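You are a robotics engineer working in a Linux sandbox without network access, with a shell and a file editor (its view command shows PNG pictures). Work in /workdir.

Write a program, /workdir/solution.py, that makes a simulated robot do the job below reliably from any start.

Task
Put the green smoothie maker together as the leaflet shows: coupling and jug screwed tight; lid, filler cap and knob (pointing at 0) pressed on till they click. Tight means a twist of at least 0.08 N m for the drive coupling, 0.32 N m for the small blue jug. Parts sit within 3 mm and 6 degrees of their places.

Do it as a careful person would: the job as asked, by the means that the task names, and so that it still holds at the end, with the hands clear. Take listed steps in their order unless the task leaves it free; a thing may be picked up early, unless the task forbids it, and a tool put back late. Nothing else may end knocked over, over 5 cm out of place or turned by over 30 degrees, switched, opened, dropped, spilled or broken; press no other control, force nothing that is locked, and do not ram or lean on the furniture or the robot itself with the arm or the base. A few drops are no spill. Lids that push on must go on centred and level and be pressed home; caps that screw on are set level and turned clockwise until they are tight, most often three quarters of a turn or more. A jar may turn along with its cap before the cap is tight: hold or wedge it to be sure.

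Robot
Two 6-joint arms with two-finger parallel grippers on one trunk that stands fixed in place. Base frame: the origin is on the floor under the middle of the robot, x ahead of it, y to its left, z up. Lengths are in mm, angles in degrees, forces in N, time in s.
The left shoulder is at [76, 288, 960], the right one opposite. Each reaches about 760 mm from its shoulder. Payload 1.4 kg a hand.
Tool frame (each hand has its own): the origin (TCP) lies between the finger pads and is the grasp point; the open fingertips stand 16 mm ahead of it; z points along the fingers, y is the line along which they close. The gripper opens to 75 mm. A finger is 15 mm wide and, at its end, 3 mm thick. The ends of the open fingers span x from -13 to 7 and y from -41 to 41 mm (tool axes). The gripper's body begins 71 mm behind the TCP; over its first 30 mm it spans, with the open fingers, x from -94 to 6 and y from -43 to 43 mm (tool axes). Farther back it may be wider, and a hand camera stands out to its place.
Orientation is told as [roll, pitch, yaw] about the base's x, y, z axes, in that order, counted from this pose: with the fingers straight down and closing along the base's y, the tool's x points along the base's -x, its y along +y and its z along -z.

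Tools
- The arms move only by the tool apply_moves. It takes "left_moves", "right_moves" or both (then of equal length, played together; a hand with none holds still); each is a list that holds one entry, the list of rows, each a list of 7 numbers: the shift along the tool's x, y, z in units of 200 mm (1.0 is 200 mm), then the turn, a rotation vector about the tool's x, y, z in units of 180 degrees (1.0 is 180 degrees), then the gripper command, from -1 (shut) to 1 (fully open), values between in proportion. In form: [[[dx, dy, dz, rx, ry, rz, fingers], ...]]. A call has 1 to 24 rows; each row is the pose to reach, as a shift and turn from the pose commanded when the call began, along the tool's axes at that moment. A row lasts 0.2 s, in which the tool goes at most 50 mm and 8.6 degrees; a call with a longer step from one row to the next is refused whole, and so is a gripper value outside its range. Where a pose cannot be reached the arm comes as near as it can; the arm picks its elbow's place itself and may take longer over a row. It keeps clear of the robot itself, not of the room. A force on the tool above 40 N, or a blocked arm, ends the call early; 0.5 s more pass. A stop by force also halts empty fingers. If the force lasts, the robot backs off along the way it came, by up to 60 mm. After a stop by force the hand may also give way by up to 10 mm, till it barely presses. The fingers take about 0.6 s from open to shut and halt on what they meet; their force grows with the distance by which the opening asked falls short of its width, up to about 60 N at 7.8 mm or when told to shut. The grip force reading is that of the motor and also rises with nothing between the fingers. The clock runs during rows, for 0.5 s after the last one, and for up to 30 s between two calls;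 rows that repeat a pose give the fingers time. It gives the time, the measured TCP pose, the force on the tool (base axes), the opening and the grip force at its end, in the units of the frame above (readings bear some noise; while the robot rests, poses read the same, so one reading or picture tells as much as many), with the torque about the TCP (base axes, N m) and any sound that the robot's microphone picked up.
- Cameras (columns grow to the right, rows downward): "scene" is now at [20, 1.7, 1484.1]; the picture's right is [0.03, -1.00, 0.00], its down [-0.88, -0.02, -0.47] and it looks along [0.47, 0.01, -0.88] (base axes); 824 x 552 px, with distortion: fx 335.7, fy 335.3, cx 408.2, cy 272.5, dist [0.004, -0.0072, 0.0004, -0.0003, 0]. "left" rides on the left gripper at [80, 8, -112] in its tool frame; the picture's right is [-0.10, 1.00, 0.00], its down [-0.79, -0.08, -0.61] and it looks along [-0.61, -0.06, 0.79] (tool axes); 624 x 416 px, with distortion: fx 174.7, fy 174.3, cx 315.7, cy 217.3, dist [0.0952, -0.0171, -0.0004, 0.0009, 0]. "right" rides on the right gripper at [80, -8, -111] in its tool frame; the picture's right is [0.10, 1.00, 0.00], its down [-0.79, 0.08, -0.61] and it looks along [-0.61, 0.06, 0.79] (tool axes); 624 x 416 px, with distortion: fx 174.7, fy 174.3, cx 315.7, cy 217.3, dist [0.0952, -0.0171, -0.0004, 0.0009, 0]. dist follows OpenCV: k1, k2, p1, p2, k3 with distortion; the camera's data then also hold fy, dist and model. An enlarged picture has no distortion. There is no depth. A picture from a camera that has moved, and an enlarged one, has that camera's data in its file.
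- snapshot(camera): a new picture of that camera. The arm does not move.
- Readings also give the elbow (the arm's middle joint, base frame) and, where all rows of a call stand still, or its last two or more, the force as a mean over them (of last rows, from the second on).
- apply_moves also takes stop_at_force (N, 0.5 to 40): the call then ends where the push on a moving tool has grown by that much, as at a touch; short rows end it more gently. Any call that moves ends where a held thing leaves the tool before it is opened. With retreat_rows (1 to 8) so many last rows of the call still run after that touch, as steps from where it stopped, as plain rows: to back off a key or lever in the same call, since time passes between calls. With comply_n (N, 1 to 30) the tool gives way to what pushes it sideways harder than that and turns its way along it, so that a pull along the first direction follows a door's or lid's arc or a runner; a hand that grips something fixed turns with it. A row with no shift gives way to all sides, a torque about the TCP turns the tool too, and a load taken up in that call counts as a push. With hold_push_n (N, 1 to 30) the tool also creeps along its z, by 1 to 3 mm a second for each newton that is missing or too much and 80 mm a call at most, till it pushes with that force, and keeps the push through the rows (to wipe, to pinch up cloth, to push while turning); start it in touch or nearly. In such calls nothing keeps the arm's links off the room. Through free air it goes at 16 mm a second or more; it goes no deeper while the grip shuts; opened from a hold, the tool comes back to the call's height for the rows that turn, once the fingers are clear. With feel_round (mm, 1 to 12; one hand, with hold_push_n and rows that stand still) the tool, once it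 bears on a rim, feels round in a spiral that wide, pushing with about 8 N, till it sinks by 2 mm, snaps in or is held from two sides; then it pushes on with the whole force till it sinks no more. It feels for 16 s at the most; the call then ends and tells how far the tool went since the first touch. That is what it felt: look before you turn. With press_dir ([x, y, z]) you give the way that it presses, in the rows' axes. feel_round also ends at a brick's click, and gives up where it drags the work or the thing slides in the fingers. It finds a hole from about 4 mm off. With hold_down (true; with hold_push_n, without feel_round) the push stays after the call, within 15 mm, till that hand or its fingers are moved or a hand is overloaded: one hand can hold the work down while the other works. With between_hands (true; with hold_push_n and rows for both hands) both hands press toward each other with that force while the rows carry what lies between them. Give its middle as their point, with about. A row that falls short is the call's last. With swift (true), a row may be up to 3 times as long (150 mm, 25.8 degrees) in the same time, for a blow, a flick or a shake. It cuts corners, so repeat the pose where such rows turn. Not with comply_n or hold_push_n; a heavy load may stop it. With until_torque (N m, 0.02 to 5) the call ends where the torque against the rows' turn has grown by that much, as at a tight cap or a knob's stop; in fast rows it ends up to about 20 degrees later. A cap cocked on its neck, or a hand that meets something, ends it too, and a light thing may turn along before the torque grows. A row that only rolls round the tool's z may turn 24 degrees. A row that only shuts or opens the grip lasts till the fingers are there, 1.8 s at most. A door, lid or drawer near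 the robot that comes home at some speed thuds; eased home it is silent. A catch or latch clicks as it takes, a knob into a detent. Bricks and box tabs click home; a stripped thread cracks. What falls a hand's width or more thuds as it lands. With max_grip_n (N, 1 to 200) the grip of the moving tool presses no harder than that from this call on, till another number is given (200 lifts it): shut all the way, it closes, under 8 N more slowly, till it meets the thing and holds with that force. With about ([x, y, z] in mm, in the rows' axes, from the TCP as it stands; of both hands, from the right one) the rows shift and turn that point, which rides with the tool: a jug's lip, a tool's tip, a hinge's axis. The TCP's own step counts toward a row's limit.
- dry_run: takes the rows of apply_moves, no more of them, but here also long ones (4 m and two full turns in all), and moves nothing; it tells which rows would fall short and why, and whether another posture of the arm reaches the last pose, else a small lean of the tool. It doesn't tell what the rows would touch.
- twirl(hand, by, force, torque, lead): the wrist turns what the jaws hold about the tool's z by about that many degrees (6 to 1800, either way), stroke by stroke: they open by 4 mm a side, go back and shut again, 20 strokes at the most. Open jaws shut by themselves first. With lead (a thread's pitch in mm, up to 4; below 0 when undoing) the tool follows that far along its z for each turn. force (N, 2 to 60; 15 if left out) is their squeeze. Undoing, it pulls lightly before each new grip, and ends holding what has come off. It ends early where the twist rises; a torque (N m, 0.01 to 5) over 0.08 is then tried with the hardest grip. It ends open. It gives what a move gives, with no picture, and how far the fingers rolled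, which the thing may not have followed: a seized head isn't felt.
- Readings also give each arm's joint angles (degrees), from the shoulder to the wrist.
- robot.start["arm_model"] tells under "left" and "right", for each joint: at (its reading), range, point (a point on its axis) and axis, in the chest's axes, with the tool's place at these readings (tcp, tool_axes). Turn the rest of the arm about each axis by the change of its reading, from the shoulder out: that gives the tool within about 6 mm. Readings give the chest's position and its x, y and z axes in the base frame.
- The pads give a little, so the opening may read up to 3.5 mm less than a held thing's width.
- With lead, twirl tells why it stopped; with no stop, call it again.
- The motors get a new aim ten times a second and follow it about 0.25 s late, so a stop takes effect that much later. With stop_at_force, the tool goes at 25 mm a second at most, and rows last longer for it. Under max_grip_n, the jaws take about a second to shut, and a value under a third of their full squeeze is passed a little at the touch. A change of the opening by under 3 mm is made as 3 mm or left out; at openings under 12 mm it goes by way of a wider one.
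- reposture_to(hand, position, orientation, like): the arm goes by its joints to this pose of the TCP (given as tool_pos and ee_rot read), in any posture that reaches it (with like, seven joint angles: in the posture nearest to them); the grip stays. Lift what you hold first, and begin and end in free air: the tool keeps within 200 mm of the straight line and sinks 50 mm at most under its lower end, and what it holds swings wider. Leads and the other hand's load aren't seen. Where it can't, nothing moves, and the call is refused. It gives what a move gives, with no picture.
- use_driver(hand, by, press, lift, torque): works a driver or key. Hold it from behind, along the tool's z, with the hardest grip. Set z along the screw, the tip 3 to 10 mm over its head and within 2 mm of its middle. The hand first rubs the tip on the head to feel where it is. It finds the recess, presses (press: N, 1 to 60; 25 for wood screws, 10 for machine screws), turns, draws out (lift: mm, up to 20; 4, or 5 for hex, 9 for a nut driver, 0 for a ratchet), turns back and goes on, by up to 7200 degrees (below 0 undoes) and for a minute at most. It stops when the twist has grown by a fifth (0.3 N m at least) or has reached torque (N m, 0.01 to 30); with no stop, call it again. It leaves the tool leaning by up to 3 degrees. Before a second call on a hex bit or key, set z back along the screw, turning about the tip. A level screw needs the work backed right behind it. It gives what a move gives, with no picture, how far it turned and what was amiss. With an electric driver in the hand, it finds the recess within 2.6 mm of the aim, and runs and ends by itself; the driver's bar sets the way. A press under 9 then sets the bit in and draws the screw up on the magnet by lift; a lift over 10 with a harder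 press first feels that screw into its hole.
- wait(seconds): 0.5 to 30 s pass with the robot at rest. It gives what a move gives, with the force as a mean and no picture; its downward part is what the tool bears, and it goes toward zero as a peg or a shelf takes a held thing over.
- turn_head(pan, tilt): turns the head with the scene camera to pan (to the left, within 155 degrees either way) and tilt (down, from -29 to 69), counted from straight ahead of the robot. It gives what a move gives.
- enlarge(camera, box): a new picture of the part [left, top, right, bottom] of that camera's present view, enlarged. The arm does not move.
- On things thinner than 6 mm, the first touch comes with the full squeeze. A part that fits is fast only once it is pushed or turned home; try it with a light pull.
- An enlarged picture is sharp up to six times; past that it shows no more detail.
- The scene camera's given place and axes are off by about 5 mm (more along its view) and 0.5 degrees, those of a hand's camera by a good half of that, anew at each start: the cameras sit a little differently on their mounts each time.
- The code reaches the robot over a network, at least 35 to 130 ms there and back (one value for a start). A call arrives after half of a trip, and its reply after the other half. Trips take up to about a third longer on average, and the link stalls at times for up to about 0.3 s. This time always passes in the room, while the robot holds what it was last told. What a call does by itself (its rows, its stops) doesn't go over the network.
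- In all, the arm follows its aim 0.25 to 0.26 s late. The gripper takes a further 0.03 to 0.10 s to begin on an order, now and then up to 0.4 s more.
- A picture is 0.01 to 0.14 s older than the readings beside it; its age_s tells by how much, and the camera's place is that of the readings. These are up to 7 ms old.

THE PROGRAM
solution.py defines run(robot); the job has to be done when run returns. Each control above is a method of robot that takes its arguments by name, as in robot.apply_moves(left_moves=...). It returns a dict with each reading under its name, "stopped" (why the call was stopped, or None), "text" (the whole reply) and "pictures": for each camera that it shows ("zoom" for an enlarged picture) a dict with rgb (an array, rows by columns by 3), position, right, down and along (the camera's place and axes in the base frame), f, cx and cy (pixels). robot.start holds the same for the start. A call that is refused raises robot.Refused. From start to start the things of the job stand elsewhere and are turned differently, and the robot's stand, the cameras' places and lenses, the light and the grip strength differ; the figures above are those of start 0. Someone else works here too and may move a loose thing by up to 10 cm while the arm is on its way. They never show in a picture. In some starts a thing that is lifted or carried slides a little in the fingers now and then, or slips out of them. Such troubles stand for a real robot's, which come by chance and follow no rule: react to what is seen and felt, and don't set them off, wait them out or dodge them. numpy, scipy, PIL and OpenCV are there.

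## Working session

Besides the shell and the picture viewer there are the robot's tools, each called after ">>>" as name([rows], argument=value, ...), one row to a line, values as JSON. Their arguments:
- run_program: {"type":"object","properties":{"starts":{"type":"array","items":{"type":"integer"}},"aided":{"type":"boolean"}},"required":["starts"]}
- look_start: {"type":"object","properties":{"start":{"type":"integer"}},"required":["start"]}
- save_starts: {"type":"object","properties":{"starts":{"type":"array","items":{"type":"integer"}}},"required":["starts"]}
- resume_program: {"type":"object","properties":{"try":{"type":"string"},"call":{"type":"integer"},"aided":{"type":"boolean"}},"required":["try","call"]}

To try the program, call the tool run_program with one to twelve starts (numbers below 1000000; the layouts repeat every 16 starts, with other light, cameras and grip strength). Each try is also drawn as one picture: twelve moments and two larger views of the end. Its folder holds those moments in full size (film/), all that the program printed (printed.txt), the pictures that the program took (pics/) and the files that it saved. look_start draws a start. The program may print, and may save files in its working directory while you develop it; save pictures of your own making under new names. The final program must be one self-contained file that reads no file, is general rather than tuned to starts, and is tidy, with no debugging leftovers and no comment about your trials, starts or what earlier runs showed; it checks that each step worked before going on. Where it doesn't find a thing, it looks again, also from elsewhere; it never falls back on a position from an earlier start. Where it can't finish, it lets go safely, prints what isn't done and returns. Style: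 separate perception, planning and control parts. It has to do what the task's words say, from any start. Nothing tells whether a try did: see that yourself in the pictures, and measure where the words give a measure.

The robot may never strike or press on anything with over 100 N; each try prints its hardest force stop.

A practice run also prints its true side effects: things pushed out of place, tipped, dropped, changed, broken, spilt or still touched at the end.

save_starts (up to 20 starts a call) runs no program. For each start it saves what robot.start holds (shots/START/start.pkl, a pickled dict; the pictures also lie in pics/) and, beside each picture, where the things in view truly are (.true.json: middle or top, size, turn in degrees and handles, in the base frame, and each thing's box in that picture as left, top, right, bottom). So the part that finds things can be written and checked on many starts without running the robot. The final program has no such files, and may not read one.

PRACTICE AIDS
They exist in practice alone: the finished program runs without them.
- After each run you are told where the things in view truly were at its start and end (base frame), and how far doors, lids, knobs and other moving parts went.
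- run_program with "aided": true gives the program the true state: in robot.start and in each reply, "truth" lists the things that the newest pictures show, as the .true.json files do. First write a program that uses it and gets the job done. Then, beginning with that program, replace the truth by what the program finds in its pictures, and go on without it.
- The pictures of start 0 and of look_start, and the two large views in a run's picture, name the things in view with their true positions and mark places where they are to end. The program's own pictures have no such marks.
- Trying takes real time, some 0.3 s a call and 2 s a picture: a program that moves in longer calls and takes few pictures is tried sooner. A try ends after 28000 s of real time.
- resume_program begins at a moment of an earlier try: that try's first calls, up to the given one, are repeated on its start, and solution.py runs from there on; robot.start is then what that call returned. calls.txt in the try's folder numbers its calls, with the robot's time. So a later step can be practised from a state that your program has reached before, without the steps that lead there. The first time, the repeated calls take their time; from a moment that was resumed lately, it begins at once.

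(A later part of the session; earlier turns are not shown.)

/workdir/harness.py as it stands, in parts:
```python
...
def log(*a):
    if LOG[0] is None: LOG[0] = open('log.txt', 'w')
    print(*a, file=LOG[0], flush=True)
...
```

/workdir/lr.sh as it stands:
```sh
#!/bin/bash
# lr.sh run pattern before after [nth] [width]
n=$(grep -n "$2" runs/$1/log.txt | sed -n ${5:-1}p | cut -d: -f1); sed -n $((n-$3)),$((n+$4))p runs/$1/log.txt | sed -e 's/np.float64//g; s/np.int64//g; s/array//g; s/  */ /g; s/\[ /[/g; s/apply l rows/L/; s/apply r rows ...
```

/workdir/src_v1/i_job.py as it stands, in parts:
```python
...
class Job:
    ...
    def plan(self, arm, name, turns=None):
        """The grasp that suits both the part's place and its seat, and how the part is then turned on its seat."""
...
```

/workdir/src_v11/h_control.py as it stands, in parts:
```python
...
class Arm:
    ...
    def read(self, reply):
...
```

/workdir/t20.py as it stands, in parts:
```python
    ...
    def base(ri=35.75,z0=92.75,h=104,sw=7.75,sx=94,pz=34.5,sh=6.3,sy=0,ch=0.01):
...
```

```bash
cd /workdir && cat > t89.py <<'EOF'
import glob,re,numpy as np
out=[]
for d in sorted(glob.glob('runs/0[345]*_start*')):
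    try: L=open(d+'/log.txt').read().split('\n')
    except: continue
    last=None; seq=[]
    for i,l in enumerate(L):
        if l=='DONE knob': break
        l2=re.sub(r'\s+',' ',l).replace('[ ','[').replace(' ]',']')
        m=re.match(r'gauge knob est \[(\S+) (\S+) (\S+?)\] .*true \[(\S+) (\S+) (\S+?)\]',l2)
        if m: last=[float(x) for x in m.groups()]; seq.append((last[2],last[5]))
        if l.startswith('press 8') and last:
            j=i; ps=[]
            while j<len(L) and (L[j].startswith('press') or L[j].startswith(' #')) :
                if L[j].startswith('press'): ps.append(L[j])
                j+=1
                if j-i>30: break
            clicked=any('click' in x or 'snap' in x for x in L[i-1:j])
            out.append((last[2],last[5],d[5:],len(ps),clicked,seq[-4:]))
for o in sorted(out)[::-1][:40]: print(o)
print(len(out), sum(not o[4] for o in out))
print([o for o in out if not o[4]])
EOF
python3 t89.py
```

```text
(6.7, 7.5, '058_start271', 1, False, [(16.5, 17.5), (6.8, 7.5), (6.7, 7.5)])
(6.5, 7.5, '053_start224', 1, False, [(18.2, 18.5), (6.5, 7.5), (6.5, 7.5)])
(6.4, 7.5, '058_start262', 1, False, [(16.3, 16.5), (6.8, 7.5), (6.4, 7.5)])
(3.0, 0.5, '035_start168', 1, False, [(11.5, 8.5), (6.8, 4.5), (3.0, 0.5)])
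(2.6, 0.5, '030_start136', 1, False, [(16.8, 15.5), (5.1, 3.5), (2.6, 0.5)])
(2.5, 0.5, '058_start264', 1, False, [(14.3, 13.5), (2.9, 1.5), (2.5, 0.5)])
(2.4, 0.5, '044_start216', 1, False, [(16.3, 15.5), (3.2, 1.5), (2.4, 0.5)])
(2.1, 0.5, '056_start232', 1, False, [(18.2, 17.5), (5.1, 4.5), (2.1, 0.5)])
(1.5, 0.5, '030_start134', 1, False, [(7.9, 7.5), (8.1, 7.5), (3.9, 3.5), (1.5, 0.5)])
(1.4, 0.5, '035_start167', 1, False, [(17.2, 16.5), (4.3, 3.5), (1.4, 0.5)])
(1.4, 0.5, '030_start141', 1, False, [(16.7, 16.5), (4.5, 4.5), (1.4, 0.5)])
(1.3, 0.5, '058_start274', 1, False, [(8.6, 8.5), (8.0, 8.5), (3.7, 3.5), (1.3, 0.5)])
(1.3, 0.5, '050_start220', 1, False, [(8.3, 8.5), (4.1, 3.5), (1.2, 0.5), (1.3, 0.5)])
(1.3, 0.5, '044_start209', 1, False, [(14.7, 15.5), (6.0, 6.5), (1.3, 0.5)])
(1.3, 0.5, '035_start163', 1, False, [(17.3, 16.5), (1.3, 0.5), (1.3, 0.5)])
(1.3, 0.5, '031_start151', 1, False, [(7.9, 7.5), (7.6, 7.5), (2.8, 2.5), (1.3, 0.5)])
(1.2, 0.5, '058_start265', 1, False, [(8.4, 7.5), (8.4, 7.5), (5.5, 5.5), (1.2, 0.5)])
(1.2, 0.5, '053_start256', 1, False, [(8.0, 7.5), (7.9, 7.5), (4.1, 3.5), (1.2, 0.5)])
(1.2, 0.5, '053_start256', 1, False, [(8.0, 7.5), (7.9, 7.5), (4.1, 3.5), (1.2, 0.5)])
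(1.2, 0.5, '036_start185', 1, False, [(8.2, 7.5), (8.6, 7.5), (3.0, 2.5), (1.2, 0.5)])
(1.2, 0.5, '031_start145', 1, False, [(18.8, 18.5), (7.6, 7.5), (5.3, 5.5), (1.2, 0.5)])
(1.1, 0.5, '058_start272', 1, False, [(18.9, 18.5), (1.6, 1.5), (1.1, 0.5)])
(1.1, 0.5, '031_start156', 1, False, [(15.8, 15.5), (5.0, 4.5), (1.1, 0.5)])
(1.1, 0.5, '031_start150', 1, False, [(17.4, 17.5), (2.4, 2.5), (1.1, 0.5)])
(1.1, 0.5, '031_start147', 1, False, [(8.6, 8.5), (8.0, 7.5), (5.4, 5.5), (1.1, 0.5)])
(1.0, 0.5, '058_start259', 1, False, [(17.0, 16.5), (4.6, 4.5), (1.0, 0.5)])
(1.0, 0.5, '056_start244', 1, False, [(16.8, 16.5), (7.5, 7.5), (5.5, 5.5), (1.0, 0.5)])
(1.0, 0.5, '056_start236', 1, False, [(15.6, 15.5), (7.4, 7.5), (4.8, 4.5), (1.0, 0.5)])
(1.0, 0.5, '050_start225', 1, False, [(16.9, 16.5), (4.7, 4.5), (1.0, 0.5)])
(1.0, 0.5, '044_start217', 1, False, [(14.1, 13.5), (2.6, 2.5), (1.0, 0.5)])
(1.0, 0.5, '044_start210', 1, False, [(16.7, 16.5), (3.9, 3.5), (1.0, 0.5)])
(1.0, 0.5, '036_start201', 1, False, [(21.4, 21.5), (3.0, 2.5), (1.0, 0.5)])
(1.0, 0.5, '036_start191', 1, False, [(16.9, 16.5), (1.5, 1.5), (1.0, 0.5)])
(1.0, 0.5, '035_start174', 1, False, [(9.1, 8.5), (8.1, 8.5), (5.1, 4.5), (1.0, 0.5)])
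(1.0, 0.5, '030_start140', 1, False, [(15.7, 15.5), (8.2, 8.5), (6.5, 6.5), (1.0, 0.5)])
(1.0, 0.5, '030_start137', 1, False, [(11.5, 11.5), (4.6, 4.5), (1.0, 0.5)])
(1.0, 0.5, '030_start132', 1, False, [(16.5, 16.5), (3.0, 2.5), (1.0, 0.5)])
(0.9, 0.5, '058_start260', 1, False, [(16.8, 16.5), (1.3, 1.5), (0.9, 0.5)])
(0.9, 0.5, '056_start241', 1, False, [(17.0, 17.5), (2.7, 2.5), (0.9, 0.5)])
(0.9, 0.5, '056_start238', 1, False, [(7.2, 6.5), (8.2, 7.5), (4.0, 3.5), (0.9, 0.5)])
94 93
[(0.8, 0.5, '030_start128', 1, False, [(7.8, 7.5), (8.3, 8.5), (4.6, 4.5), (0.8, 0.5)]), (0.0, 0.5, '030_start129', 1, False, [(15.7, 16.5), (4.3, 4.5), (0.0, 0.5)]), (1.0, 0.5, '030_start132', 1, False, [(16.5, 16.5), (3.0, 2.5), (1.0, 0.5)]), (1.5, 0.5, '030_start134', 1, False, [(7.9, 7.5), (8.1, 7.5), (3.9, 3.5), (1.5, 0.5)]), (2.6, 0.5, '030_start136', 1, False, [(16.8, 15.5), (5.1, 3.5), (2.6, 0.5)]), (1.0, 0.5, '030_start137', 1, False, [(11.5, 11.5), (4.6, 4.5), (1.0, 0.5)]), (1.0, 0.5, '030_start140', 1, False, [(15.7, 15.5), (8.2, 8.5), (6.5, 6.5), (1.0, 0.5)]), (1.4, 0.5, '030_start141', 1, False, [(16.7, 16.5), (4.5, 4.5), (1.4, 0.5)]), (0.7, 0.5, '030_start142', 1, False, [(7.8, 7.5), (8.3, 8.5), (2.1, 2.5), (0.7, 0.5)]), (0.8, 0.5, '031_start144', 1, False, [(14.2, 14.5), (2.7, 2.5), (0.8, 0.5)]), (1.2, 0.5, '031_start145', 1, False, [(18.8, 18.5), (7.6, 7.5), (5.3, 5.5), (1.2, 0.5)]), (0.7, 0.5, '031_start146', 1, False, [(14.1, 14.5), (8.1, 8.5), (4.3, 4.5), (0.7, 0.5)]), (1.1, 0.5, '031_start147', 1, False, [(8.6, 8.5), (8.0, 7.5), (5.4, 5.5), (1.1, 0.5)]), (0.9, 0.5, '031_start148', 1, False, [(19.5, 19.5), (8.2, 8.5), (4.3, 4.5), (0.9, 0.5)]), (0.8, 0.5, '031_start149', 1, False, [(7.7, 7.5), (14.9, 14.5), (2.9, 2.5), (0.8, 0.5)]), (1.1, 0.5, '031_start150', 1, False, [(17.4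, 17.5), (2.4, 2.5), (1.1, 0.5)]), (1.3, 0.5, '031_start151', 1, False, [(7.9, 7.5), (7.6, 7.5), (2.8, 2.5), (1.3, 0.5)]), (0.9, 0.5, '031_start154', 1, False, [(16.9, 16.5), (6.1, 6.5), (0.9, 0.5)]), (1.1, 0.5, '031_start156', 1, False, [(15.8, 15.5), (5.0, 4.5), (1.1, 0.5)]), (0.7, 0.5, '031_start159', 1, False, [(7.9, 8.5), (8.0, 8.5), (4.3, 4.5), (0.7, 0.5)]), (0.7, 0.5, '035_start160', 1, False, [(7.5, 7.5), (7.9, 7.5), (2.3, 2.5), (0.7, 0.5)]), (0.6, 0.5, '035_start162', 1, False, [(8.0, 8.5), (8.2, 8.5), (4.8, 5.5), (0.6, 0.5)]), (1.3, 0.5, '035_start163', 1, False, [(17.3, 16.5), (1.3, 0.5), (1.3, 0.5)]), (0.8, 0.5, '035_start164', 1, False, [(19.2, 19.5), (1.7, 1.5), (0.8, 0.5)]), (0.9, 0.5, '035_start165', 1, False, [(19.1, 19.5), (5.0, 4.5), (0.9, 0.5)]), (1.4, 0.5, '035_start167', 1, False, [(17.2, 16.5), (4.3, 3.5), (1.4, 0.5)]), (3.0, 0.5, '035_start168', 1, False, [(11.5, 8.5), (6.8, 4.5), (3.0, 0.5)]), (0.9, 0.5, '035_start171', 1, False, [(13.5, 13.5), (2.5, 2.5), (0.9, 0.5)]), (0.4, 0.5, '035_start173', 1, False, [(7.7, 7.5), (9.0, 9.5), (4.0, 4.5), (0.4, 0.5)]), (1.0, 0.5, '035_start174', 1, False, [(9.1, 8.5), (8.1, 8.5), (5.1, 4.5), (1.0, 0.5)]), (0.1, 0.5, '035_start175', 1, False, [(7.4, 8.5), (7.5, 8.5), (5.6, 6.5), (0.1, 0.5)]), (0.7, 0.5, '036_start176', 1, False, [(18.8, 19.5), (1.3, 1.5), (0.7, 0.5)]), (0.9, 0.5, '036_start178', 1, False, [(7.6, 7.5), (8.2, 8.5), (2.9, 2.5), (0.9, 0.5)]), (0.6, 0.5, '036_start179', 1, False, [(6.8, 8.5), (6.9, 8.5), (6.2, 6.5), (0.6, 0.5)]), (0.8, 0.5, '036_start183', 1, False, [(16.3, 16.5), (3.1, 3.5), (0.8, 0.5)]), (0.8, 0.5, '036_start184', 1, False, [(14.5, 14.5), (4.4, 4.5), (0.8, 0.5)]), (1.2, 0.5, '036_start185', 1, False, [(8.2, 7.5), (8.6, 7.5), (3.0, 2.5), (1.2, 0.5)]), (0.6, 0.5, '036_start187', 1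, False, [(13.9, 14.5), (6.7, 7.5), (0.6, 0.5)]), (0.8, 0.5, '036_start189', 1, False, [(16.8, 17.5), (3.9, 4.5), (0.8, 0.5)]), (1.0, 0.5, '036_start191', 1, False, [(16.9, 16.5), (1.5, 1.5), (1.0, 0.5)]), (1.0, 0.5, '036_start201', 1, False, [(21.4, 21.5), (3.0, 2.5), (1.0, 0.5)]), (0.8, 0.5, '036_start205', 1, False, [(15.6, 15.5), (4.5, 4.5), (0.8, 0.5)]), (0.7, 0.5, '044_start208', 1, False, [(18.0, 18.5), (3.8, 4.5), (0.7, 0.5)]), (1.3, 0.5, '044_start209', 1, False, [(14.7, 15.5), (6.0, 6.5), (1.3, 0.5)]), (1.0, 0.5, '044_start210', 1, False, [(16.7, 16.5), (3.9, 3.5), (1.0, 0.5)]), (0.7, 0.5, '044_start211', 1, False, [(7.9, 8.5), (5.1, 5.5), (0.6, 0.5), (0.7, 0.5)]), (0.9, 0.5, '044_start212', 1, False, [(8.2, 8.5), (8.4, 8.5), (3.2, 3.5), (0.9, 0.5)]), (0.7, 0.5, '044_start213', 1, False, [(10.9, 10.5), (8.1, 8.5), (2.9, 2.5), (0.7, 0.5)]), (0.3, 0.5, '044_start214', 1, False, [(15.3, 15.5), (5.1, 5.5), (0.3, 0.5)]), (0.9, 0.5, '044_start215', 1, False, [(17.2, 17.5), (3.3, 3.5), (0.9, 0.5)]), (2.4, 0.5, '044_start216', 1, False, [(16.3, 15.5), (3.2, 1.5), (2.4, 0.5)]), (1.0, 0.5, '044_start217', 1, False, [(14.1, 13.5), (2.6, 2.5), (1.0, 0.5)]), (0.3, 0.5, '044_start218', 1, False, [(16.3, 16.5), (7.7, 8.5), (2.4, 2.5), (0.3, 0.5)]), (0.8, 0.5, '044_start219', 1, False, [(8.2, 8.5), (8.1, 8.5), (3.7, 3.5), (0.8, 0.5)]), (1.3, 0.5, '050_start220', 1, False, [(8.3, 8.5), (4.1, 3.5), (1.2, 0.5), (1.3, 0.5)]), (0.7, 0.5, '050_start223', 1, False, [(8.0, 7.5), (8.0, 8.5), (3.8, 3.5), (0.7, 0.5)]), (1.0, 0.5, '050_start225', 1, False, [(16.9, 16.5), (4.7, 4.5), (1.0, 0.5)]), (0.7, 0.5, '050_start229', 1, False, [(7.1, 7.5), (7.5, 7.5), (4.3, 4.5), (0.7, 0.5)]), (0.7, 0.5, '053_start223', 1, False, [(7.9, 8.5), (7.0, 7.5), (4.0, 4.5), (0.7, 0.5)]), (6.5, 7.5, '053_start224',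 1, False, [(18.2, 18.5), (6.5, 7.5), (6.5, 7.5)]), (0.5, 0.5, '053_start239', 1, False, [(7.0, 7.5), (10.1, 10.5), (4.9, 5.5), (0.5, 0.5)]), (0.9, 0.5, '053_start240', 1, False, [(7.9, 7.5), (7.9, 7.5), (4.3, 4.5), (0.9, 0.5)]), (1.2, 0.5, '053_start256', 1, False, [(8.0, 7.5), (7.9, 7.5), (4.1, 3.5), (1.2, 0.5)]), (1.2, 0.5, '053_start256', 1, False, [(8.0, 7.5), (7.9, 7.5), (4.1, 3.5), (1.2, 0.5)]), (2.1, 0.5, '056_start232', 1, False, [(18.2, 17.5), (5.1, 4.5), (2.1, 0.5)]), (0.8, 0.5, '056_start233', 1, False, [(15.5, 15.5), (5.7, 5.5), (0.8, 0.5)]), (0.4, 0.5, '056_start234', 1, False, [(15.7, 16.5), (4.9, 5.5), (0.4, 0.5)]), (0.9, 0.5, '056_start235', 1, False, [(8.2, 8.5), (7.7, 7.5), (5.2, 5.5), (0.9, 0.5)]), (1.0, 0.5, '056_start236', 1, False, [(15.6, 15.5), (7.4, 7.5), (4.8, 4.5), (1.0, 0.5)]), (0.8, 0.5, '056_start237', 1, False, [(17.8, 17.5), (5.0, 5.5), (0.8, 0.5)]), (0.9, 0.5, '056_start238', 1, False, [(7.2, 6.5), (8.2, 7.5), (4.0, 3.5), (0.9, 0.5)]), (0.9, 0.5, '056_start238', 1, False, [(7.2, 6.5), (8.2, 7.5), (4.0, 3.5), (0.9, 0.5)]), (0.9, 0.5, '056_start241', 1, False, [(17.0, 17.5), (2.7, 2.5), (0.9, 0.5)]), (0.6, 0.5, '056_start242', 1, False, [(8.0, 8.5), (7.5, 7.5), (2.8, 3.5), (0.6, 0.5)]), (0.8, 0.5, '056_start243', 1, False, [(7.8, 8.5), (7.9, 8.5), (6.3, 6.5), (0.8, 0.5)]), (1.0, 0.5, '056_start244', 1, False, [(16.8, 16.5), (7.5, 7.5), (5.5, 5.5), (1.0, 0.5)]), (0.8, 0.5, '056_start245', 1, False, [(8.0, 8.5), (7.3, 7.5), (5.1, 5.5), (0.8, 0.5)]), (0.8, 0.5, '057_start246', 1, False, [(14.2, 14.5), (4.0, 4.5), (0.8, 0.5)]), (0.7, 0.5, '057_start247', 1, False, [(17.2, 17.5), (5.0, 5.5), (0.7, 0.5)]), (0.7, 0.5, '057_start249', 1, False, [(16.1, 16.5), (8.0, 7.5), (5.7, 5.5), (0.7, 0.5)]), (0.7, 0.5, '057_start258', 1, False, [(8.1, 8.5), (8.0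, 8.5), (3.8, 4.5), (0.7, 0.5)]), (1.0, 0.5, '058_start259', 1, False, [(17.0, 16.5), (4.6, 4.5), (1.0, 0.5)]), (0.9, 0.5, '058_start260', 1, False, [(16.8, 16.5), (1.3, 1.5), (0.9, 0.5)]), (0.8, 0.5, '058_start261', 1, False, [(10.0, 10.5), (8.3, 8.5), (3.9, 3.5), (0.8, 0.5)]), (6.4, 7.5, '058_start262', 1, False, [(16.3, 16.5), (6.8, 7.5), (6.4, 7.5)]), (0.6, 0.5, '058_start263', 1, False, [(7.5, 7.5), (11.5, 11.5), (5.1, 5.5), (0.6, 0.5)]), (2.5, 0.5, '058_start264', 1, False, [(14.3, 13.5), (2.9, 1.5), (2.5, 0.5)]), (1.2, 0.5, '058_start265', 1, False, [(8.4, 7.5), (8.4, 7.5), (5.5, 5.5), (1.2, 0.5)]), (0.7, 0.5, '058_start266', 1, False, [(2.2, 2.5), (0.7, 0.5), (1.5, 1.5), (0.7, 0.5)]), (0.7, 0.5, '058_start269', 1, False, [(17.2, 17.5), (4.3, 4.5), (0.7, 0.5)]), (6.7, 7.5, '058_start271', 1, False, [(16.5, 17.5), (6.8, 7.5), (6.7, 7.5)]), (1.1, 0.5, '058_start272', 1, False, [(18.9, 18.5), (1.6, 1.5), (1.1, 0.5)]), (1.3, 0.5, '058_start274', 1, False, [(8.6, 8.5), (8.0, 8.5), (3.7, 3.5), (1.3, 0.5)])]
```

```bash
cd /workdir && cat > t90.py <<'EOF'
import glob,re,numpy as np
from collections import defaultdict
G=defaultdict(list); E=defaultdict(list)
for d in sorted(glob.glob('runs/04[4-9]_start*')+glob.glob('runs/05*_start*')):
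    try: L=open(d+'/log.txt').read().split('\n')
    except: continue
    last={}; seen=set()
    for i,l in enumerate(L):
        l2=re.sub(r'\s+',' ',l).replace('[ ','[').replace(' ]',']')
        m=re.match(r'gauge (\w+) est \[(\S+) (\S+) (\S+?)\] .*true \[(\S+) (\S+) (\S+?)\]',l2)
        if m: G[m[1]].append((float(m[4]),float(m[7]))); last[m[1]]=float(m[4])
        m=re.match(r'examine (\w+) \[(\S+) (\S+) (\S+?)\]',l2)
        if m and m[1] not in seen: seen.add(m[1]); E[m[1]].append((float(m[4]),last.get(m[1]),d[5:]))
for n,v in G.items():
    a=np.array(v); print(n)
    for t in np.unique(np.round(a[:,1])):
        k=np.round(a[:,1])==t
        if t<14: print('  true %.0f n %3d est min %.1f med %.1f max %.1f'%(t,k.sum(),a[k,0].min(),np.median(a[k,0]),a[k,0].max()))
    e=sorted(E[n]); print('  first examine z',np.round(np.percentile([x[0] for x in e],[0,10,50,90,100]),1),e[-3:])
EOF
python3 t90.py
```

```text
knob
  true 0 n  60 est min -0.9 med 0.8 max 2.5
  true 2 n  10 est min 1.3 med 2.5 max 3.2
  true 4 n  22 est min 2.8 med 4.0 max 5.1
  true 6 n  18 est min 4.9 med 5.3 max 7.2
  true 8 n 138 est min 6.4 med 7.9 max 8.6
  true 10 n   6 est min 8.8 med 10.1 max 10.9
  true 12 n   1 est min 11.5 med 11.5 max 11.5
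  first examine z [-1.5 -0.3  0.   0.4  2.2] [(2.1, 2.4, '044_start216'), (2.1, 2.5, '058_start264'), (2.2, 2.1, '056_start232')]
coupling
  true 2 n  22 est min 1.8 med 2.1 max 2.4
  true 3 n   6 est min 2.7 med 3.0 max 4.2
  true 4 n  16 est min 3.2 med 4.2 max 4.6
  true 5 n   4 est min 4.4 med 4.7 max 5.1
  true 6 n   1 est min 5.9 med 5.9 max 5.9
  true 7 n   4 est min 7.0 med 7.0 max 7.4
  true 8 n   6 est min 7.6 med 7.8 max 8.0
  true 10 n   1 est min 9.7 med 9.7 max 9.7
  true 11 n   2 est min 11.1 med 11.4 max 11.8
  true 12 n   4 est min 11.9 med 12.1 max 12.4
  true 13 n   3 est min 12.8 med 13.2 max 13.5
  first examine z [1.4 1.9 2.2 2.5 2.6] [(2.5, 4.6, '058_start269'), (2.6, 2.4, '058_start266'), (2.6, 4.1, '056_start236')]
foot
  true 2 n   3 est min 4.0 med 4.0 max 4.5
  true 3 n   2 est min 5.0 med 5.2 max 5.3
  true 4 n   7 est min 5.0 med 5.2 max 6.1
  true 5 n   7 est min 6.2 med 6.7 max 7.8
  true 6 n  10 est min 6.4 med 7.5 max 8.0
  true 7 n   9 est min 7.9 med 8.2 max 8.8
  true 8 n   9 est min 8.6 med 8.8 max 9.5
  true 9 n   3 est min 9.5 med 10.2 max 10.4
  true 10 n   3 est min 11.4 med 11.8 max 11.8
  true 11 n   2 est min 11.8 med 11.9 max 12.0
  first examine z [-1.7 -0.1  0.3  0.6  4.3] [(0.7, 6.4, '056_start237'), (0.7, 8.2, '056_start232'), (4.3, 8.0, '058_start261')]
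ring
  true -2 n   1 est min 3.7 med 3.7 max 3.7
  true 1 n   1 est min 7.0 med 7.0 max 7.0
  true 2 n   1 est min 6.5 med 6.5 max 6.5
  true 3 n   6 est min 4.4 med 5.0 max 6.1
  true 4 n  10 est min 4.9 med 5.8 max 7.8
  true 5 n  11 est min 4.7 med 6.4 max 8.0
  true 6 n  22 est min 5.9 med 7.2 max 8.7
  true 7 n  22 est min 6.9 med 8.4 max 10.0
  true 8 n  11 est min 8.4 med 9.6 max 10.8
  true 9 n   6 est min 9.5 med 10.0 max 11.0
  true 10 n   4 est min 9.6 med 10.2 max 10.3
  true 11 n   2 est min 10.5 med 11.9 max 13.3
  true 12 n   2 est min 11.4 med 11.9 max 12.4
  true 13 n   4 est min 12.9 med 14.3 max 15.6
  first examine z [-0.2  0.   0.3  0.9  7.3] [(3.5, 10.1, '044_start218'), (5.7, 6.6, '044_start208'), (7.3, 11.4, '050_start220')]
jug
  true 1 n   1 est min 5.5 med 5.5 max 5.5
  true 2 n   5 est min 4.8 med 5.4 max 6.0
  true 3 n  22 est min 4.4 med 5.2 max 6.6
  true 4 n  16 est min 4.4 med 5.3 max 7.7
  true 5 n   2 est min 5.8 med 6.0 max 6.2
  true 6 n   5 est min 6.4 med 6.9 max 9.2
  true 8 n   1 est min 10.0 med 10.0 max 10.0
  true 9 n   3 est min 8.4 med 8.5 max 9.5
  true 10 n   3 est min 11.5 med 12.1 max 13.8
  true 11 n   3 est min 11.7 med 12.9 max 13.2
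  true 12 n   5 est min 11.7 med 13.2 max 14.4
  true 13 n   4 est min 13.8 med 14.4 max 14.9
  first examine z [-3.7  3.7  4.3  5.4  7.9] [(7.5, 5.6, '044_start216'), (7.9, 4.8, '053_start240'), (7.9, 5.3, '053_start224')]
lid
  true 0 n   2 est min 1.6 med 2.6 max 3.6
  true 2 n  12 est min 0.8 med 3.4 max 5.5
  true 4 n  13 est min 2.2 med 4.1 max 6.3
  true 6 n  14 est min 3.7 med 5.9 max 8.4
  true 8 n   6 est min 5.6 med 8.2 max 8.6
  true 10 n   2 est min 11.4 med 11.6 max 11.8
  true 12 n   4 est min 12.0 med 12.2 max 13.0
  first examine z [-3.2 -1.7 -0.3  0.8  1.7] [(1.3, 5.0, '058_start274'), (1.5, 5.5, '058_start259'), (1.7, 6.3, '058_start265')]
cap
  true 0 n  13 est min 1.6 med 1.9 max 2.2
  true 2 n  12 est min 2.1 med 3.1 max 3.9
  true 4 n  22 est min 3.9 med 4.8 max 5.7
  true 6 n   2 est min 7.4 med 7.5 max 7.5
  true 8 n   9 est min 7.6 med 8.8 max 9.5
  true 10 n  15 est min 9.8 med 10.3 max 11.4
  true 12 n   8 est min 11.1 med 12.6 max 13.0
  first examine z [-0.5  0.2  0.4  0.7  1.9] [(1.0, 1.9, '044_start213'), (1.8, 4.4, '057_start246'), (1.9, 1.8, '044_start216')]
```

```bash
cd /workdir && ./lr.sh 058_start269 "TROUBLE jug" 45 25 1 200; grep -n "TROUBLE\|DONE" runs/058_start269/log.txt
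```

```text
 #479 t538.4 L 3 p[529.9 33.1 880.9] F[-0.1 -0.4 0.4] w6.7/14 
 #480 t539.1 L 1 p[529.4 33.5 878.9] F[0. -1.1 1.4] w6.7/14 
 #481 t539.9 L 1 p[528.9 33.8 874.6] F[-2.1 2.2 -0.7] w6.7/14 
held ring [519.4 4.8 862.7] yaw -24.6 tilt 10.4 q 0.87 moved [-0.3 0.1 0.3] true ring [517. 3. 856.] yaw -117.0 tilt 10
look base [521.2 2.4 739.8] yaw -178.0 tilt 0.3 q 0.96 moved [0.1 -0.2 -0.2] true base [517.5 1.6 740. ] yaw -179.0 tilt 0
gauge ring est [-2. 1.1 6.1] yaw -0.1 tilt 1.9 | true [-1. 1. 4.6] yaw -117.0 tilt 10
 #484 t541.3 L 2 p[529.1 32. 874.9] F[-1.2 2. -0.2] w6.7/14 
look base [520.6 1.9 739.9] yaw -178.0 tilt 0.3 q 0.95 moved [-0.6 -0.6 0.2] true base [517.5 1.6 740. ] yaw -179.0 tilt 0
gauge ring est [-2.2 -0.9 6.4] yaw -0.3 tilt 1.9 | true [-1. -1. 4.6] yaw -117.0 tilt 10
 #486 t542.3 L 1 p[528.8 31.7 874.5] F[-2.5 1.1 -0.1] w6.7/14 
 #487 t543.1 L 1 p[528.9 31.9 874.5] F[-0.9 0.5 -0.2] w6.7/14 
 #488 t543.9 L 1 p[529.5 32. 873.4] F[-4.3 3. -0.3] w6.7/14 
 #489 t544.6 L 1 p[529.7 31.4 875.1] F[-1.2 1.1 -0.5] w6.7/14 
 #490 t545.4 L 1 p[529.5 31.3 875.1] F[-1.4 -0.2 0.1] w15.7/0 
 #491 t546.9 L 4 p[527.4 21.8 877.5] F[-4.6 2.4 -0.7] w15.7/0 
 #492 t547.9 L 2 p[525.1 23.2 890.8] F[1.7 -0.5 0. ] w15.7/0 
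 #493 t551.3 L 14 p[459.5 50.3 891.2] F[1.9 -0.8 -0.6] w74.8/0 
look base [519.4 1.5 740.1] yaw -178.1 tilt 0.3 q 0.94 moved [-1.3 -0.4 0.2] true base [517.5 1.6 740. ] yaw -179.0 tilt 0
look ring [518. 3.4 852.5] yaw -25.0 tilt 0.5 q 0.73 moved [-1.7 1.4 0.5] true ring [516. 3. 852.] yaw -117.0 tilt 0
examine ring [-1.4 -1.6 0.5] yaw 63.1 tilt 0.3 ring [516. 3. 852.] yaw -117.0 tilt 0 base [517.5 1.6 740. ] yaw -179.0 tilt 0
DONE ring
 #496 t556.9 L 21 p[235.2 419.1 997.8] F[-0.2 0. 0.3] w74.8/0 
plan jug 0.9151353150238475 ((-20), (40), 1) 0.9012802862693832
 #497 t563.1 R 22 p[619.5 -191.5 934.8] F[-1.8 -0.6 -1. ] w40.0/0 
look jug [614.6 -257.2 743.7] yaw -93.1 tilt 0.2 q 0.84 moved [-5.6 -8.4 -0.3] true jug [610.5 -255.6 744. ] yaw -94.0 tilt 0
 #499 t565.8 R 1 p[626.5 -205.5 911.2] F[-4.5 -0.7 -0.5] w40.0/0 
 #501 t566.6 R 1 p[625.9 -206.4 908.1] F[-1. -0.8 0.2] w40.0/0 
look jug [613.9 -256.7 743.7] yaw -93.0 tilt 0.2 q 0.79 moved [-0.6 0.5 0.1] true jug [610.5 -255.6 744. ] yaw -94.0 tilt 0
 #503 t568.1 R 3 p[627.8 -205.7 896.3] F[1.5 0.4 0.6] w40.0/0 
 #504 t568.9 R 1 p[627.2 -204.9 891.6] F[-1.1 0.1 0.5] w40.0/0 
 #505 t569.7 R 1 p[627.8 -204.9 887.3] F[-0.1 -0.1 -0.4] w40.0/0 
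 #506 t570.5 R 1 p[627.6 -204.5 887.9] F[0.6 -0.2 -0.1] w40.0/0 
reach jug [0.1 0.5 0.9]
 #507 t571.6 apply {'max_grip_n': 200} r rows 1 p[627.5 -204.8 887.8] F[-1. -0.2 0.8] w4.1/54 
look jug [614.2 -256.2 744. ] yaw -92.0 tilt 0.5 q 0.76 moved [0.3 0.5 0.3] true jug [611.1 -254.5 744. ] yaw -93.0 tilt 0
 #509 t573.2 R 3 p[626.5 -204.7 909.4] F[-0.6 0.1 -2.5] w4.1/54 
held jug [613.1 -256.6 765.7] yaw -91.8 tilt 0.6 q 0.76 moved [0.2 0.1 -0.1] true jug [610.1 -254.5 764. ] yaw -93.0 tilt 1
 #511 t579.1 R 24 p[462.9 8.7 1051.9] F[0.2 0. -1.6] w3.5/54 
 #512 t580.4 R 4 p[464.7 10. 1027.3] F[2.7 1.1 -1.3] w3.5/54 
look base [522.5 5.6 740.9] yaw -177.9 tilt 0.5 q 0.64 moved [3.1 4.2 0.7] true base [517.5 1.6 740. ] yaw -179.0 tilt 0
held jug [520.7 5.7 874.1] yaw 4.1 tilt 1.1 q 0.79 moved [3.5 5.1 -8.7] true jug [514.5 1.9 872. ] yaw 3.0 tilt 1
 #515 t584.8 R 5 p[468.5 10.8 1040.2] F[-0.5 -0.7 -2.1] w3.5/54 
look base [524.5 5.1 740.8] yaw -178.8 tilt 0.5 q 0.54 moved [2. -0.5 -0.1] true base [517.5 1.6 740. ] yaw -179.0 tilt 0
 #517 t587.0 R 3 p[468.2 11.7 1040.1] F[-1.1 -0.7 -2.6] w3.5/54 
look base [524.9 5.5 740.6] yaw -179.0 tilt 0.8 q 0.52 moved [2.4 -0.1 -0.3] true base [517.5 1.6 740. ] yaw -179.0 tilt 0
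TROUBLE jug the base is not where it was
 #519 t590.8 R 4 p[462.5 8.4 1054.1] F[-0.2 -0.6 -2.5] w3.5/54 
 #520 t595.6 R 21 p[627.2 -204.8 920. ] F[0.8 0.3 -1.5] w3.5/54 
 #521 t597.0 R 4 p[628.3 -205.1 902.2] F[2. 0.7 -1.6] w3.5/54 
 #522 t598.2 R 3 p[627.3 -203.9 898. ] F[-4.3 -0.5 -2.9] w3.5/54 
 #523 t599.6 R 3 p[628.7 -202.9 897.1] F[-4.3 -1.9 -0.9] w3.5/54 
 #524 t600.3 R 1 p[628.6 -203.6 897.6] F[-2.6 0.9 0.2] w3.5/54 
 #525 t601.1 R 1 p[628.5 -203. 897.9] F[-0.8 -0.3 -0.8] w3.5/54 
 #526 t602.1 R 1 p[628.5 -203.1 897.9] F[-0.9 -0.2 -1.1] w39.4/0 
 #527 t603.4 R 4 p[627.4 -203.5 929.7] F[-3.3 -0.1 -0.7] w39.4/0 
 #528 t607.8 R 19 p[228.7 -425.5 999.5] F[0.7 -0.6 0.8] w39.4/0 
 #529 t608.6 repos {'hand': 'right', 'position': [228.7, -425.5, 999.5], 'orientation': [0.8, 1.1, 1.8], 'like': [-30.3, -4.3, 0.0, 104.5, 81.2, 89.9, -32.1]} r rows 0 p[228.9 -425.8 999.5] F[0.5 -0.2
 #530 t609.4 repos {'hand': 'left', 'position': [235.2, 419.1, 997.8], 'orientation': [-2.6, 2.6, -0.3], 'like': [-29.1, -1.6, 0.0, 102.8, 82.5, 89.0, -29.4]} l rows 0 p[234.1 419. 997.5] F[0.2 -0.9 -
 #531 t610.5 turn_ {'pan': 0, 'tilt': 57} 
find base [522.5 5.6] [524.2 9.3 740.2] yaw -178.3 tilt 0.5 q 0.83 true base [517.5 1.6 740. ] yaw -179.0 tilt 0
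find jug [614.2 -256.2] [619.4 -246.7 743.7] yaw -91.3 tilt 0.4 q 0.86 true jug [610.1 -252.5 744. ] yaw -93.0 tilt 0
find lid [535.3 -129.3] [535.3 -129.3 744.7] yaw 0.1 tilt 0.4 q 0.93 true lid [528. -137. 744.] yaw -94.0 tilt 0
find cap [500.5 -291.5] [500.5 -291.5 743.3] yaw 3.1 tilt 0.2 q 0.98 true cap [493. -298. 744.] yaw -94.0 tilt 0
plan jug 0.7146230110111249 ((-20), (40), 1) 2.023263448935836
 #538 t623.3 R 22 p[620.7 -189.9 935.1] F[-3. -1.5 -1.4] w39.4/0 
look jug [613.5 -254.7 743.5] yaw -92.0 tilt 0.2 q 0.86 moved [-5.9 -8. -0.5] true jug [610.1 -252.5 744. ] yaw -93.0 tilt 0
 #540 t625.2 R 1 p[626.8 -203.6 912.2] F[1.2 0.5 0.9] w39.4/0 
look jug [613. -254.7 743.5] yaw -91.9 tilt 0.2 q 0.85 moved [-0.5 0. 0.1] true jug [610.1 -252.5 744. ] yaw -93.0 tilt 0
 #542 t626.8 R 4 p[627.6 -204.3 893.4] F[2.9 0.8 0.1] w39.4/0 
 #543 t627.6 R 1 p[625. -203.2 888.8] F[-0.4 0.5 -0.3] w39.4/0 
 #544 t628.5 R 1 p[628.6 -204.2 886.3] F[1.6 0.8 0.4] w39.4/0 
165:DONE knob
574:DONE coupling
634:DONE foot
683:DONE ring
708:TROUBLE jug the base is not where it was
746:TROUBLE jug the base is not where it was
800:TROUBLE jug the base is not where it was
838:TROUBLE jug the base is not where it was
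1080:DONE jug
1129:DONE lid
1174:DONE cap
```

```bash
cd /workdir && cat > t91.py <<'EOF'
import glob,re,numpy as np,sys
for d in sorted(glob.glob('runs/05[68]_start*')):
    L=open(d+'/log.txt').read().split('\n')
    if 'DONE jug' not in L: continue
    a=L.index('DONE ring'); qs=[]; plan=[]
    for l in L[a:]:
        if l.startswith('examine jug'): break
        if l.startswith('plan'): plan.append(l[9:].replace('(','').replace(')',''))
        m=re.match(r'look base.* q (\S+)',l)
        if m: qs.append(m[1])
    print(d[5:],' '.join(qs[:16]),[re.sub(r'(\.\d\d)\d+',r'\1',p) for p in plan])
EOF
python3 t91.py; ls runs/058_start269/dbg | sed -n 1,400p | tr '\n' ' ' | tail -c 1500; cat src/d_calib.py | sed -n 120,263p
```

```text
056_start232 0.75 0.83 0.76 0.85 ['0.99 np.int640, np.int6440, 1 25.50']
056_start233 0.74 0.83 0.82 0.81 ['1.60 np.int6410, np.int6425, 1 -171.44']
056_start234 0.69 0.84 0.87 0.86 ['1.53 np.int640, np.int6430, 1 41.51']
056_start235 0.82 0.93 0.93 0.72 ['1.60 np.int64-15, np.int6425, 1 44.61', '1.60 np.int64-15, np.int6425, 1 45.53']
056_start236 0.79 0.90 0.91 0.88 ['1.53 np.int645, np.int6430, 1 -131.79']
056_start237 0.74 0.87 0.91 0.93 0.76 ['0.99 np.int645, np.int6440, 1 -152.32']
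056_start238 0.82 0.89 0.89 0.65 ['1.53 np.int640, np.int6430, 1 59.62']
056_start241 0.69 0.81 0.82 0.77 ['1.30 np.int640, np.int6435, 1 57.56']
056_start242 0.83 0.85 0.85 0.81 ['-inf np.int64-180, np.int64-45, -1 166.76', ' jug [ 691.2 -187.1  744. ] -inf np.int64-180, np.int64-45, -1 -180', ' jug [296.  78. 744.] 2.13 np.int6420, np.int6445, 1 40', ' jug [308. 198. 744.] 2.12 np.int6420, np.int6445, 1 45', ' jug [ 691.5 -183.2  744. ] -inf np.int64-180, np.int64-45, -1 -180', ' jug [296.  78. 744.] 2.13 np.int6420, np.int6445, 1 40', ' jug [308. 198. 744.] 2.12 np.int6420, np.int6445, 1 45', '1.53 np.int64-45, np.int6430, -1 42.71']
056_start243 0.83 0.84 0.87 0.80 ['-inf np.int64-180, np.int64-45, -1 -167.71', ' jug [ 715.5 -165.2  744. ] -inf np.int64-180, np.int64-45, -1 -180', ' jug [320. 102. 744.] 1.20 np.int64-10, np.int6450, -1 65', ' jug [308. 210. 744.] 1.12 np.int64-10, np.int6450, -1 75', '1.53 np.int64-35, np.int6430, -1 67.12']
056_start244 0.87 0.89 0.92 0.87 ['1.52 np.int64-30, np.int6430, -1 54.04']
056_start245 0.81 0.94 0.92 0.92 0.90 ['1.53 np.int64-15, np.int6430, -1 -133.41', '1.53 np.int64-15, np.int6430, -1 -134.49']
058_start259 0.82 0.92 0.87 0.90 ['-inf np.int64-180, np.int64-45, -1 -81.37', ' jug [ 712.7 -156.4  744. ] -inf np.int64-180, np.int64-45, -1 -180', ' jug [320. 114. 744.] 1.14 np.int6435, np.int6450, 1 -35', ' jug [296. 210. 744.] 1.05 np.int6435, np.int6450, 1 -10', '1.51 np.int64-10, np.int6430, -1 -0.93']
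058_start260 0.79 0.91 0.92 0.89 ['1.34 np.int64-70, np.int6430, -1 -1.92', '1.46 np.int64-75, np.int6430, -1 1.60']
058_start261 0.73 0.85 0.90 0.88 0.76 ['1.52 np.int64-40, np.int6430, 1 0.60', '1.52 np.int64-40, np.int6430, 1 -0.04']
058_start262 0.84 0.83 0.83 0.86 ['1.55 np.int64-60, np.int6425, 1 2.25']
058_start263 0.83 0.87 0.88 0.84 ['1.36 np.int64-15, np.int6430, 1 1.44']
058_start264 0.86 0.85 0.88 0.81 ['0.92 np.int64-65, np.int6440, -1 -2.25']
058_start265 0.89 0.95 0.94 0.90 ['1.09 np.int6460, np.int6435, 1 1.20']
058_start266 0.84 0.91 0.91 0.84 ['1.52 np.int64-30, np.int6430, 1 1.70']
058_start269 0.64 0.54 0.52 0.52 0.41 0.55 0.64 0.55 0.73 0.56 0.53 0.51 0.53 0.67 0.64 0.67 ['0.91 np.int64-20, np.int6440, 1 0.90', '0.71 np.int64-20, np.int6440, 1 2.02', '0.93 np.int64-25, np.int6440, 1 2.12', '0.72 np.int64-20, np.int6440, 1 1.57', '0.94 np.int64-20, np.int6440, 1 -2.53']
058_start272 0.83 0.86 0.86 0.76 ['-inf np.int64-180, np.int64-45, -1 112.39', ' jug [ 711.7 -192.5  744. ] -inf np.int64-180, np.int64-45, -1 -180', ' jug [308.  90. 744.] 1.17 np.int645, np.int6450, -1 80', ' jug [296. 138. 744.] 1.17 np.int645, np.int6450, -1 85', ' jug [308. 210. 744.] 1.17 np.int645, np.int6450, -1 90', '1.60 np.int64-35, np.int6425, -1 -2.22']
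058_start274 0.74 0.91 0.85 0.79 ['-inf np.int64-180, np.int64-45, -1 -93.13', ' jug [ 687.2 -181.   744. ] -0.03 np.int6455, np.int6445, 1 -45', ' jug [308. 102. 744.] 1.85 np.int6445, np.int6445, 1 -20', ' jug [308. 210. 744.] 1.77 np.int6450, np.int6445, 1 -20', '1.51 np.int64-5, np.int6430, -1 2.53']
2_jug.pkl 143_base.jpg 143_base.pkl 144_base.jpg 144_base.pkl 145_jug.jpg 145_jug.pkl 146_base.jpg 146_base.pkl 147_base.jpg 147_base.pkl 148_jug.jpg 148_jug.pkl 149_base.jpg 149_base.pkl 150_base.jpg 150_base.pkl 151_findbase.jpg 151_findbase.pkl 152_findjug.jpg 152_findjug.pkl 153_findlid.jpg 153_findlid.pkl 154_findcap.jpg 154_findcap.pkl 155_jug.jpg 155_jug.pkl 156_jug.jpg 156_jug.pkl 157_jug.jpg 157_jug.pkl 158_jug.jpg 158_jug.pkl 159_base.jpg 159_base.pkl 160_base.jpg 160_base.pkl 161_findbase.jpg 161_findbase.pkl 162_findjug.jpg 162_findjug.pkl 163_findlid.jpg 163_findlid.pkl 164_findcap.jpg 164_findcap.pkl 165_jug.jpg 165_jug.pkl 166_jug.jpg 166_jug.pkl 167_jug.jpg 167_jug.pkl 168_jug.jpg 168_jug.pkl 169_base.jpg 169_base.pkl 170_jug.jpg 170_jug.pkl 171_base.jpg 171_base.pkl 172_base.jpg 172_base.pkl 173_jug.jpg 173_jug.pkl 174_base.jpg 174_base.pkl 175_base.jpg 175_base.pkl 176_jug.jpg 176_jug.pkl 177_jug.jpg 177_jug.pkl 178_jug.jpg 178_jug.pkl 179_jug.jpg 179_jug.pkl 180_jug.jpg 180_jug.pkl 181_jug.jpg 181_jug.pkl 182_jug.jpg 182_jug.pkl 183_jug.jpg 183_jug.pkl 184_jug.jpg 184_jug.pkl 185_jug.jpg 185_jug.pkl 186_jug.jpg 186_jug.pkl 187_jug.jpg 187_jug.pkl 188_base.jpg 188_base.pkl 189_jug.jpg 189_jug.pkl 190_base.jpg 190_base.pkl 191_jug.jpg 191_jug.pkl 192_lid.jpg 192_lid.pkl 193_lid.jpg 193_lid.pkl 194_lid.jpg 194_lid.pkl 195_lid.jpg 195_lid.pkl 196_jug.jpg 196_jug.pkl 197_lid.jpg 197_lid.pkl 198_jug.jpg 198_jug.pkl 199_lid.jpg 199_lid.pkl 200_jug.jpg 200_jug.pkl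         for landmark, shift in zip(self.landmarks, result.x[10:].reshape(-1, 3)):
            landmark[1] = shift
        misfits = np.linalg.norm(result.fun[len(start):].reshape(-1, 6), axis=1)
        log('cal', self.values, fp(self.landmark()), misfits)  # dev
        return misfits


# =============================================================================
# Perception: keeping track of the things
# =============================================================================


def extent(name):
    """Spheres (x, y, z, radius) that hold what is to be seen of a thing."""
    shape = SHAPES[name]
    special = {"base": [(0, 0, 98, 55), (96, 0, 25, 58)], "foot": [(0, 0, 14, 47)],
               "jug": [(0, 0, 135, 62), (0, 0, 20, 46), (85, 0, 100, 35)]}
    return special.get(name, [(0, 0, shape.height / 2, 1.15 * shape.radius)])


class Scene:
    """Where the things stand, which of them are mounted on the base and fastened there, and where one sits in a hand."""

    def __init__(self):
        self.things = {"table": Pose(), "robot": Pose()}
        self.mounted = ["base"]
        self.fastened = set()
        self.held = {}
        self.places, self.stands, self.lanes = [], {}, {}
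        self.worktop = None

    def around(self, *leaving_out):
        return {name: pose for name, pose in self.things.items() if name not in leaving_out and name not in self.held}

    def seat(self, name, turn=0.0):
        return self.things[SEATS[name].host] @ SEATS[name].pose @ upright((0, 0, 0), turn)

    def shape(self, name, whole):
        """A thing's shape; the whole base takes in what is mounted on it."""
        if name != "base" or not whole or len(self.mounted) == 1:
            return SHAPES[name]
        return Stack([(SHAPES[other], self.things[name].inv @ self.things[other]) for other in self.mounted])

    def update(self, name, pose):
        """Notes a thing's pose; what is mounted or lies on the base moves along."""
        old = self.things.get(name)
        if name in self.mounted and old:
            change = pose @ old.inv if name == "base" else Pose(pose.p - old.p)
            self.things.update({other: change @ self.things[other] for other in self.things
                                if other in self.mounted or not self.on_worktop(other)})
        self.things[name] = pose

    def discover(self, name, pose, lanes):
        """Notes a thing that was seen from afar, standing or lying on the worktop."""
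        self.lanes[name] = lanes
        log('lanes', name, lanes) if lanes else 0  # dev
        self.update(name, pose if pose.toppled else upright([*pose.p[:2], level_of(name)], pose.yaw))
        if not pose.toppled:
            self.places.append(pose.p)
            self.stands[name] = pose.p

    def on_worktop(self, name):
        return self.things[name].p[2] < TRAY + 20 or self.things[name].toppled

    def lose(self, name):
        """Notes that a loose part is not where it was thought to be."""
        if name not in self.mounted:
            del self.things[name]

    def mount(self, name, turn=0.0):
        self.things[name] = self.seat(name, turn)
        self.mounted.append(name)

    def confirm(self, name, found):
        """Notes that a part sits at that pose as seen from its seat; the foot is alike both ways round."""
        self.things[name] = self.seat(name) @ (Pose(found.p) if name == "foot" else found)

    def unmount(self, name, found):
        """Notes that a part is not on its seat but at that pose as seen from there, or at an unknown place."""
        self.mounted.remove(name)
        del self.things[name]
        if found:
            self.things[name] = self.seat(name) @ found

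    def dropped(self, name, pose):
        """Notes that a part has left the fingers at that pose: it lies below, on its host or on the worktop."""
        seat = self.seat(name)
        over_host = np.linalg.norm((pose.p - seat.p)[:2]) < 25 and pose.p[2] > seat.p[2] - 5
        self.things[name] = upright([*pose.p[:2], min(seat.p[2] + 4, pose.p[2]) if over_host else level_of(name)], pose.yaw)

    def screens(self, arm, name):
        """What may hide a thing from a hand's camera."""
        near = [(SHAPES[other], pose) for other, pose in self.around(name).items()
                if other in SHAPES and other != "jug" and np.linalg.norm((pose.p - arm.pose.p)[:2]) < 170]
        held = [(SHAPES[other], arm.pose @ pose) for other, pose in self.held.items() if other != name]
        return [(Fingers(arm.width + 2 * (arm.opening == 0)), arm.pose), *near, *held]

    def expected(self, arm, name):
        return arm.pose @ self.held[name] if name in self.held else self.things[name]

    def sight(self, arm, name, *spheres, reach=8.0, tilt=1.5):
        """Fits a thing in the hand's picture, within reach (mm) and tilt of where it is thought to be."""
        shape, spheres = SHAPES[name], np.array(spheres or extent(name), float)
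        view = arm.look(self.expected(arm, name) @ spheres[:, :3], spheres[:, 3] + reach)
        guess, others = self.expected(arm, name), self.screens(arm, name)
        slack = [4 + reach / 2] * 3 + [tilt, tilt, 8]
        if name == "base":
            guess, slack[2] = upright([*guess.p[:2], np.clip(guess.p[2], TABLE - 3, TABLE + 3)], guess.yaw), 2 * tilt
        sweep = {"base": (0, 15), "knob": (15, 15), "foot": (15, 90), "jug": (15, 180)}.get(name, (0, 0))[reach > 22]

        def merit(fit):
            return fit.quality - 0.08 * np.linalg.norm((fit.pose.p - guess.p) * [1, 1, 2]) / max(reach, 10)

        guesses = variants(view, guess, spheres[0, :3], min(reach, 20), 4 * (tilt > 2) * max(1, tilt / 5), 8 * (sweep > 0))
        if tilt > 2 and name in ("jug", "ring"):
            guesses += leanings(guess, spheres[0, :3], 4 if name == "jug" else 12)
        fit = settle_fit(view, shape, guess, others, slack, sweep)
        for tries, span, level in (([guess], reach, name not in self.held and tilt < 5), (guesses, reach + 8, False)):
            if merit(fit) < (0.83 if reach > 8 or tries is not guesses else 0.7):
                fit = max(fit, locate(view, shape, tries, span, others, slack, level, sweep), key=merit)
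        show(view, [(shape, fit.pose)], '%s %.2f' % (name, fit.quality), others)  # dev
        log('held' if name in self.held else 'look', name, fp(fit.pose), 'q %.2f' % fit.quality, 'moved', fit.pose.p - guess.p, 'true', arm.robot.tinfo(name))  # dev
        return view, fit

    def credible(self, arm, name, fit, reach):
        """Whether a fit is good, within reach of where the thing was and, if that stands, at its level."""
        expected = self.expected(arm, name)
        stands = name not in self.held and self.on_worktop(name) and not expected.toppled
        level = level_of(name) if stands else expected.p[2]
        return fit.sure and fit.pose.gap(expected)[0] < reach and abs(fit.pose.p[2] - level) < 14

    def inspect(self, arm, name, *spheres, reach=8.0, tilt=1.5):
        """Finds a thing anew, standing or in the hand, and gives its pose; a doubtful sighting is taken again."""
        _, fit = self.sight(arm, name, *spheres, reach=reach, tilt=tilt)
        if not self.credible(arm, name, fit, reach):
            arm.rest()
            _, fit = self.sight(arm, name, *spheres, reach=reach + 6, tilt=2 * tilt)
        if not self.credible(arm, name, fit, 2 * reach + 12):
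            raise Trouble(f"the {name} is not where it was")
        if name in self.held:
            self.held[name] = arm.pose.inv @ fit.pose
        else:
            self.update(name, fit.pose)
        return fit.pose
```

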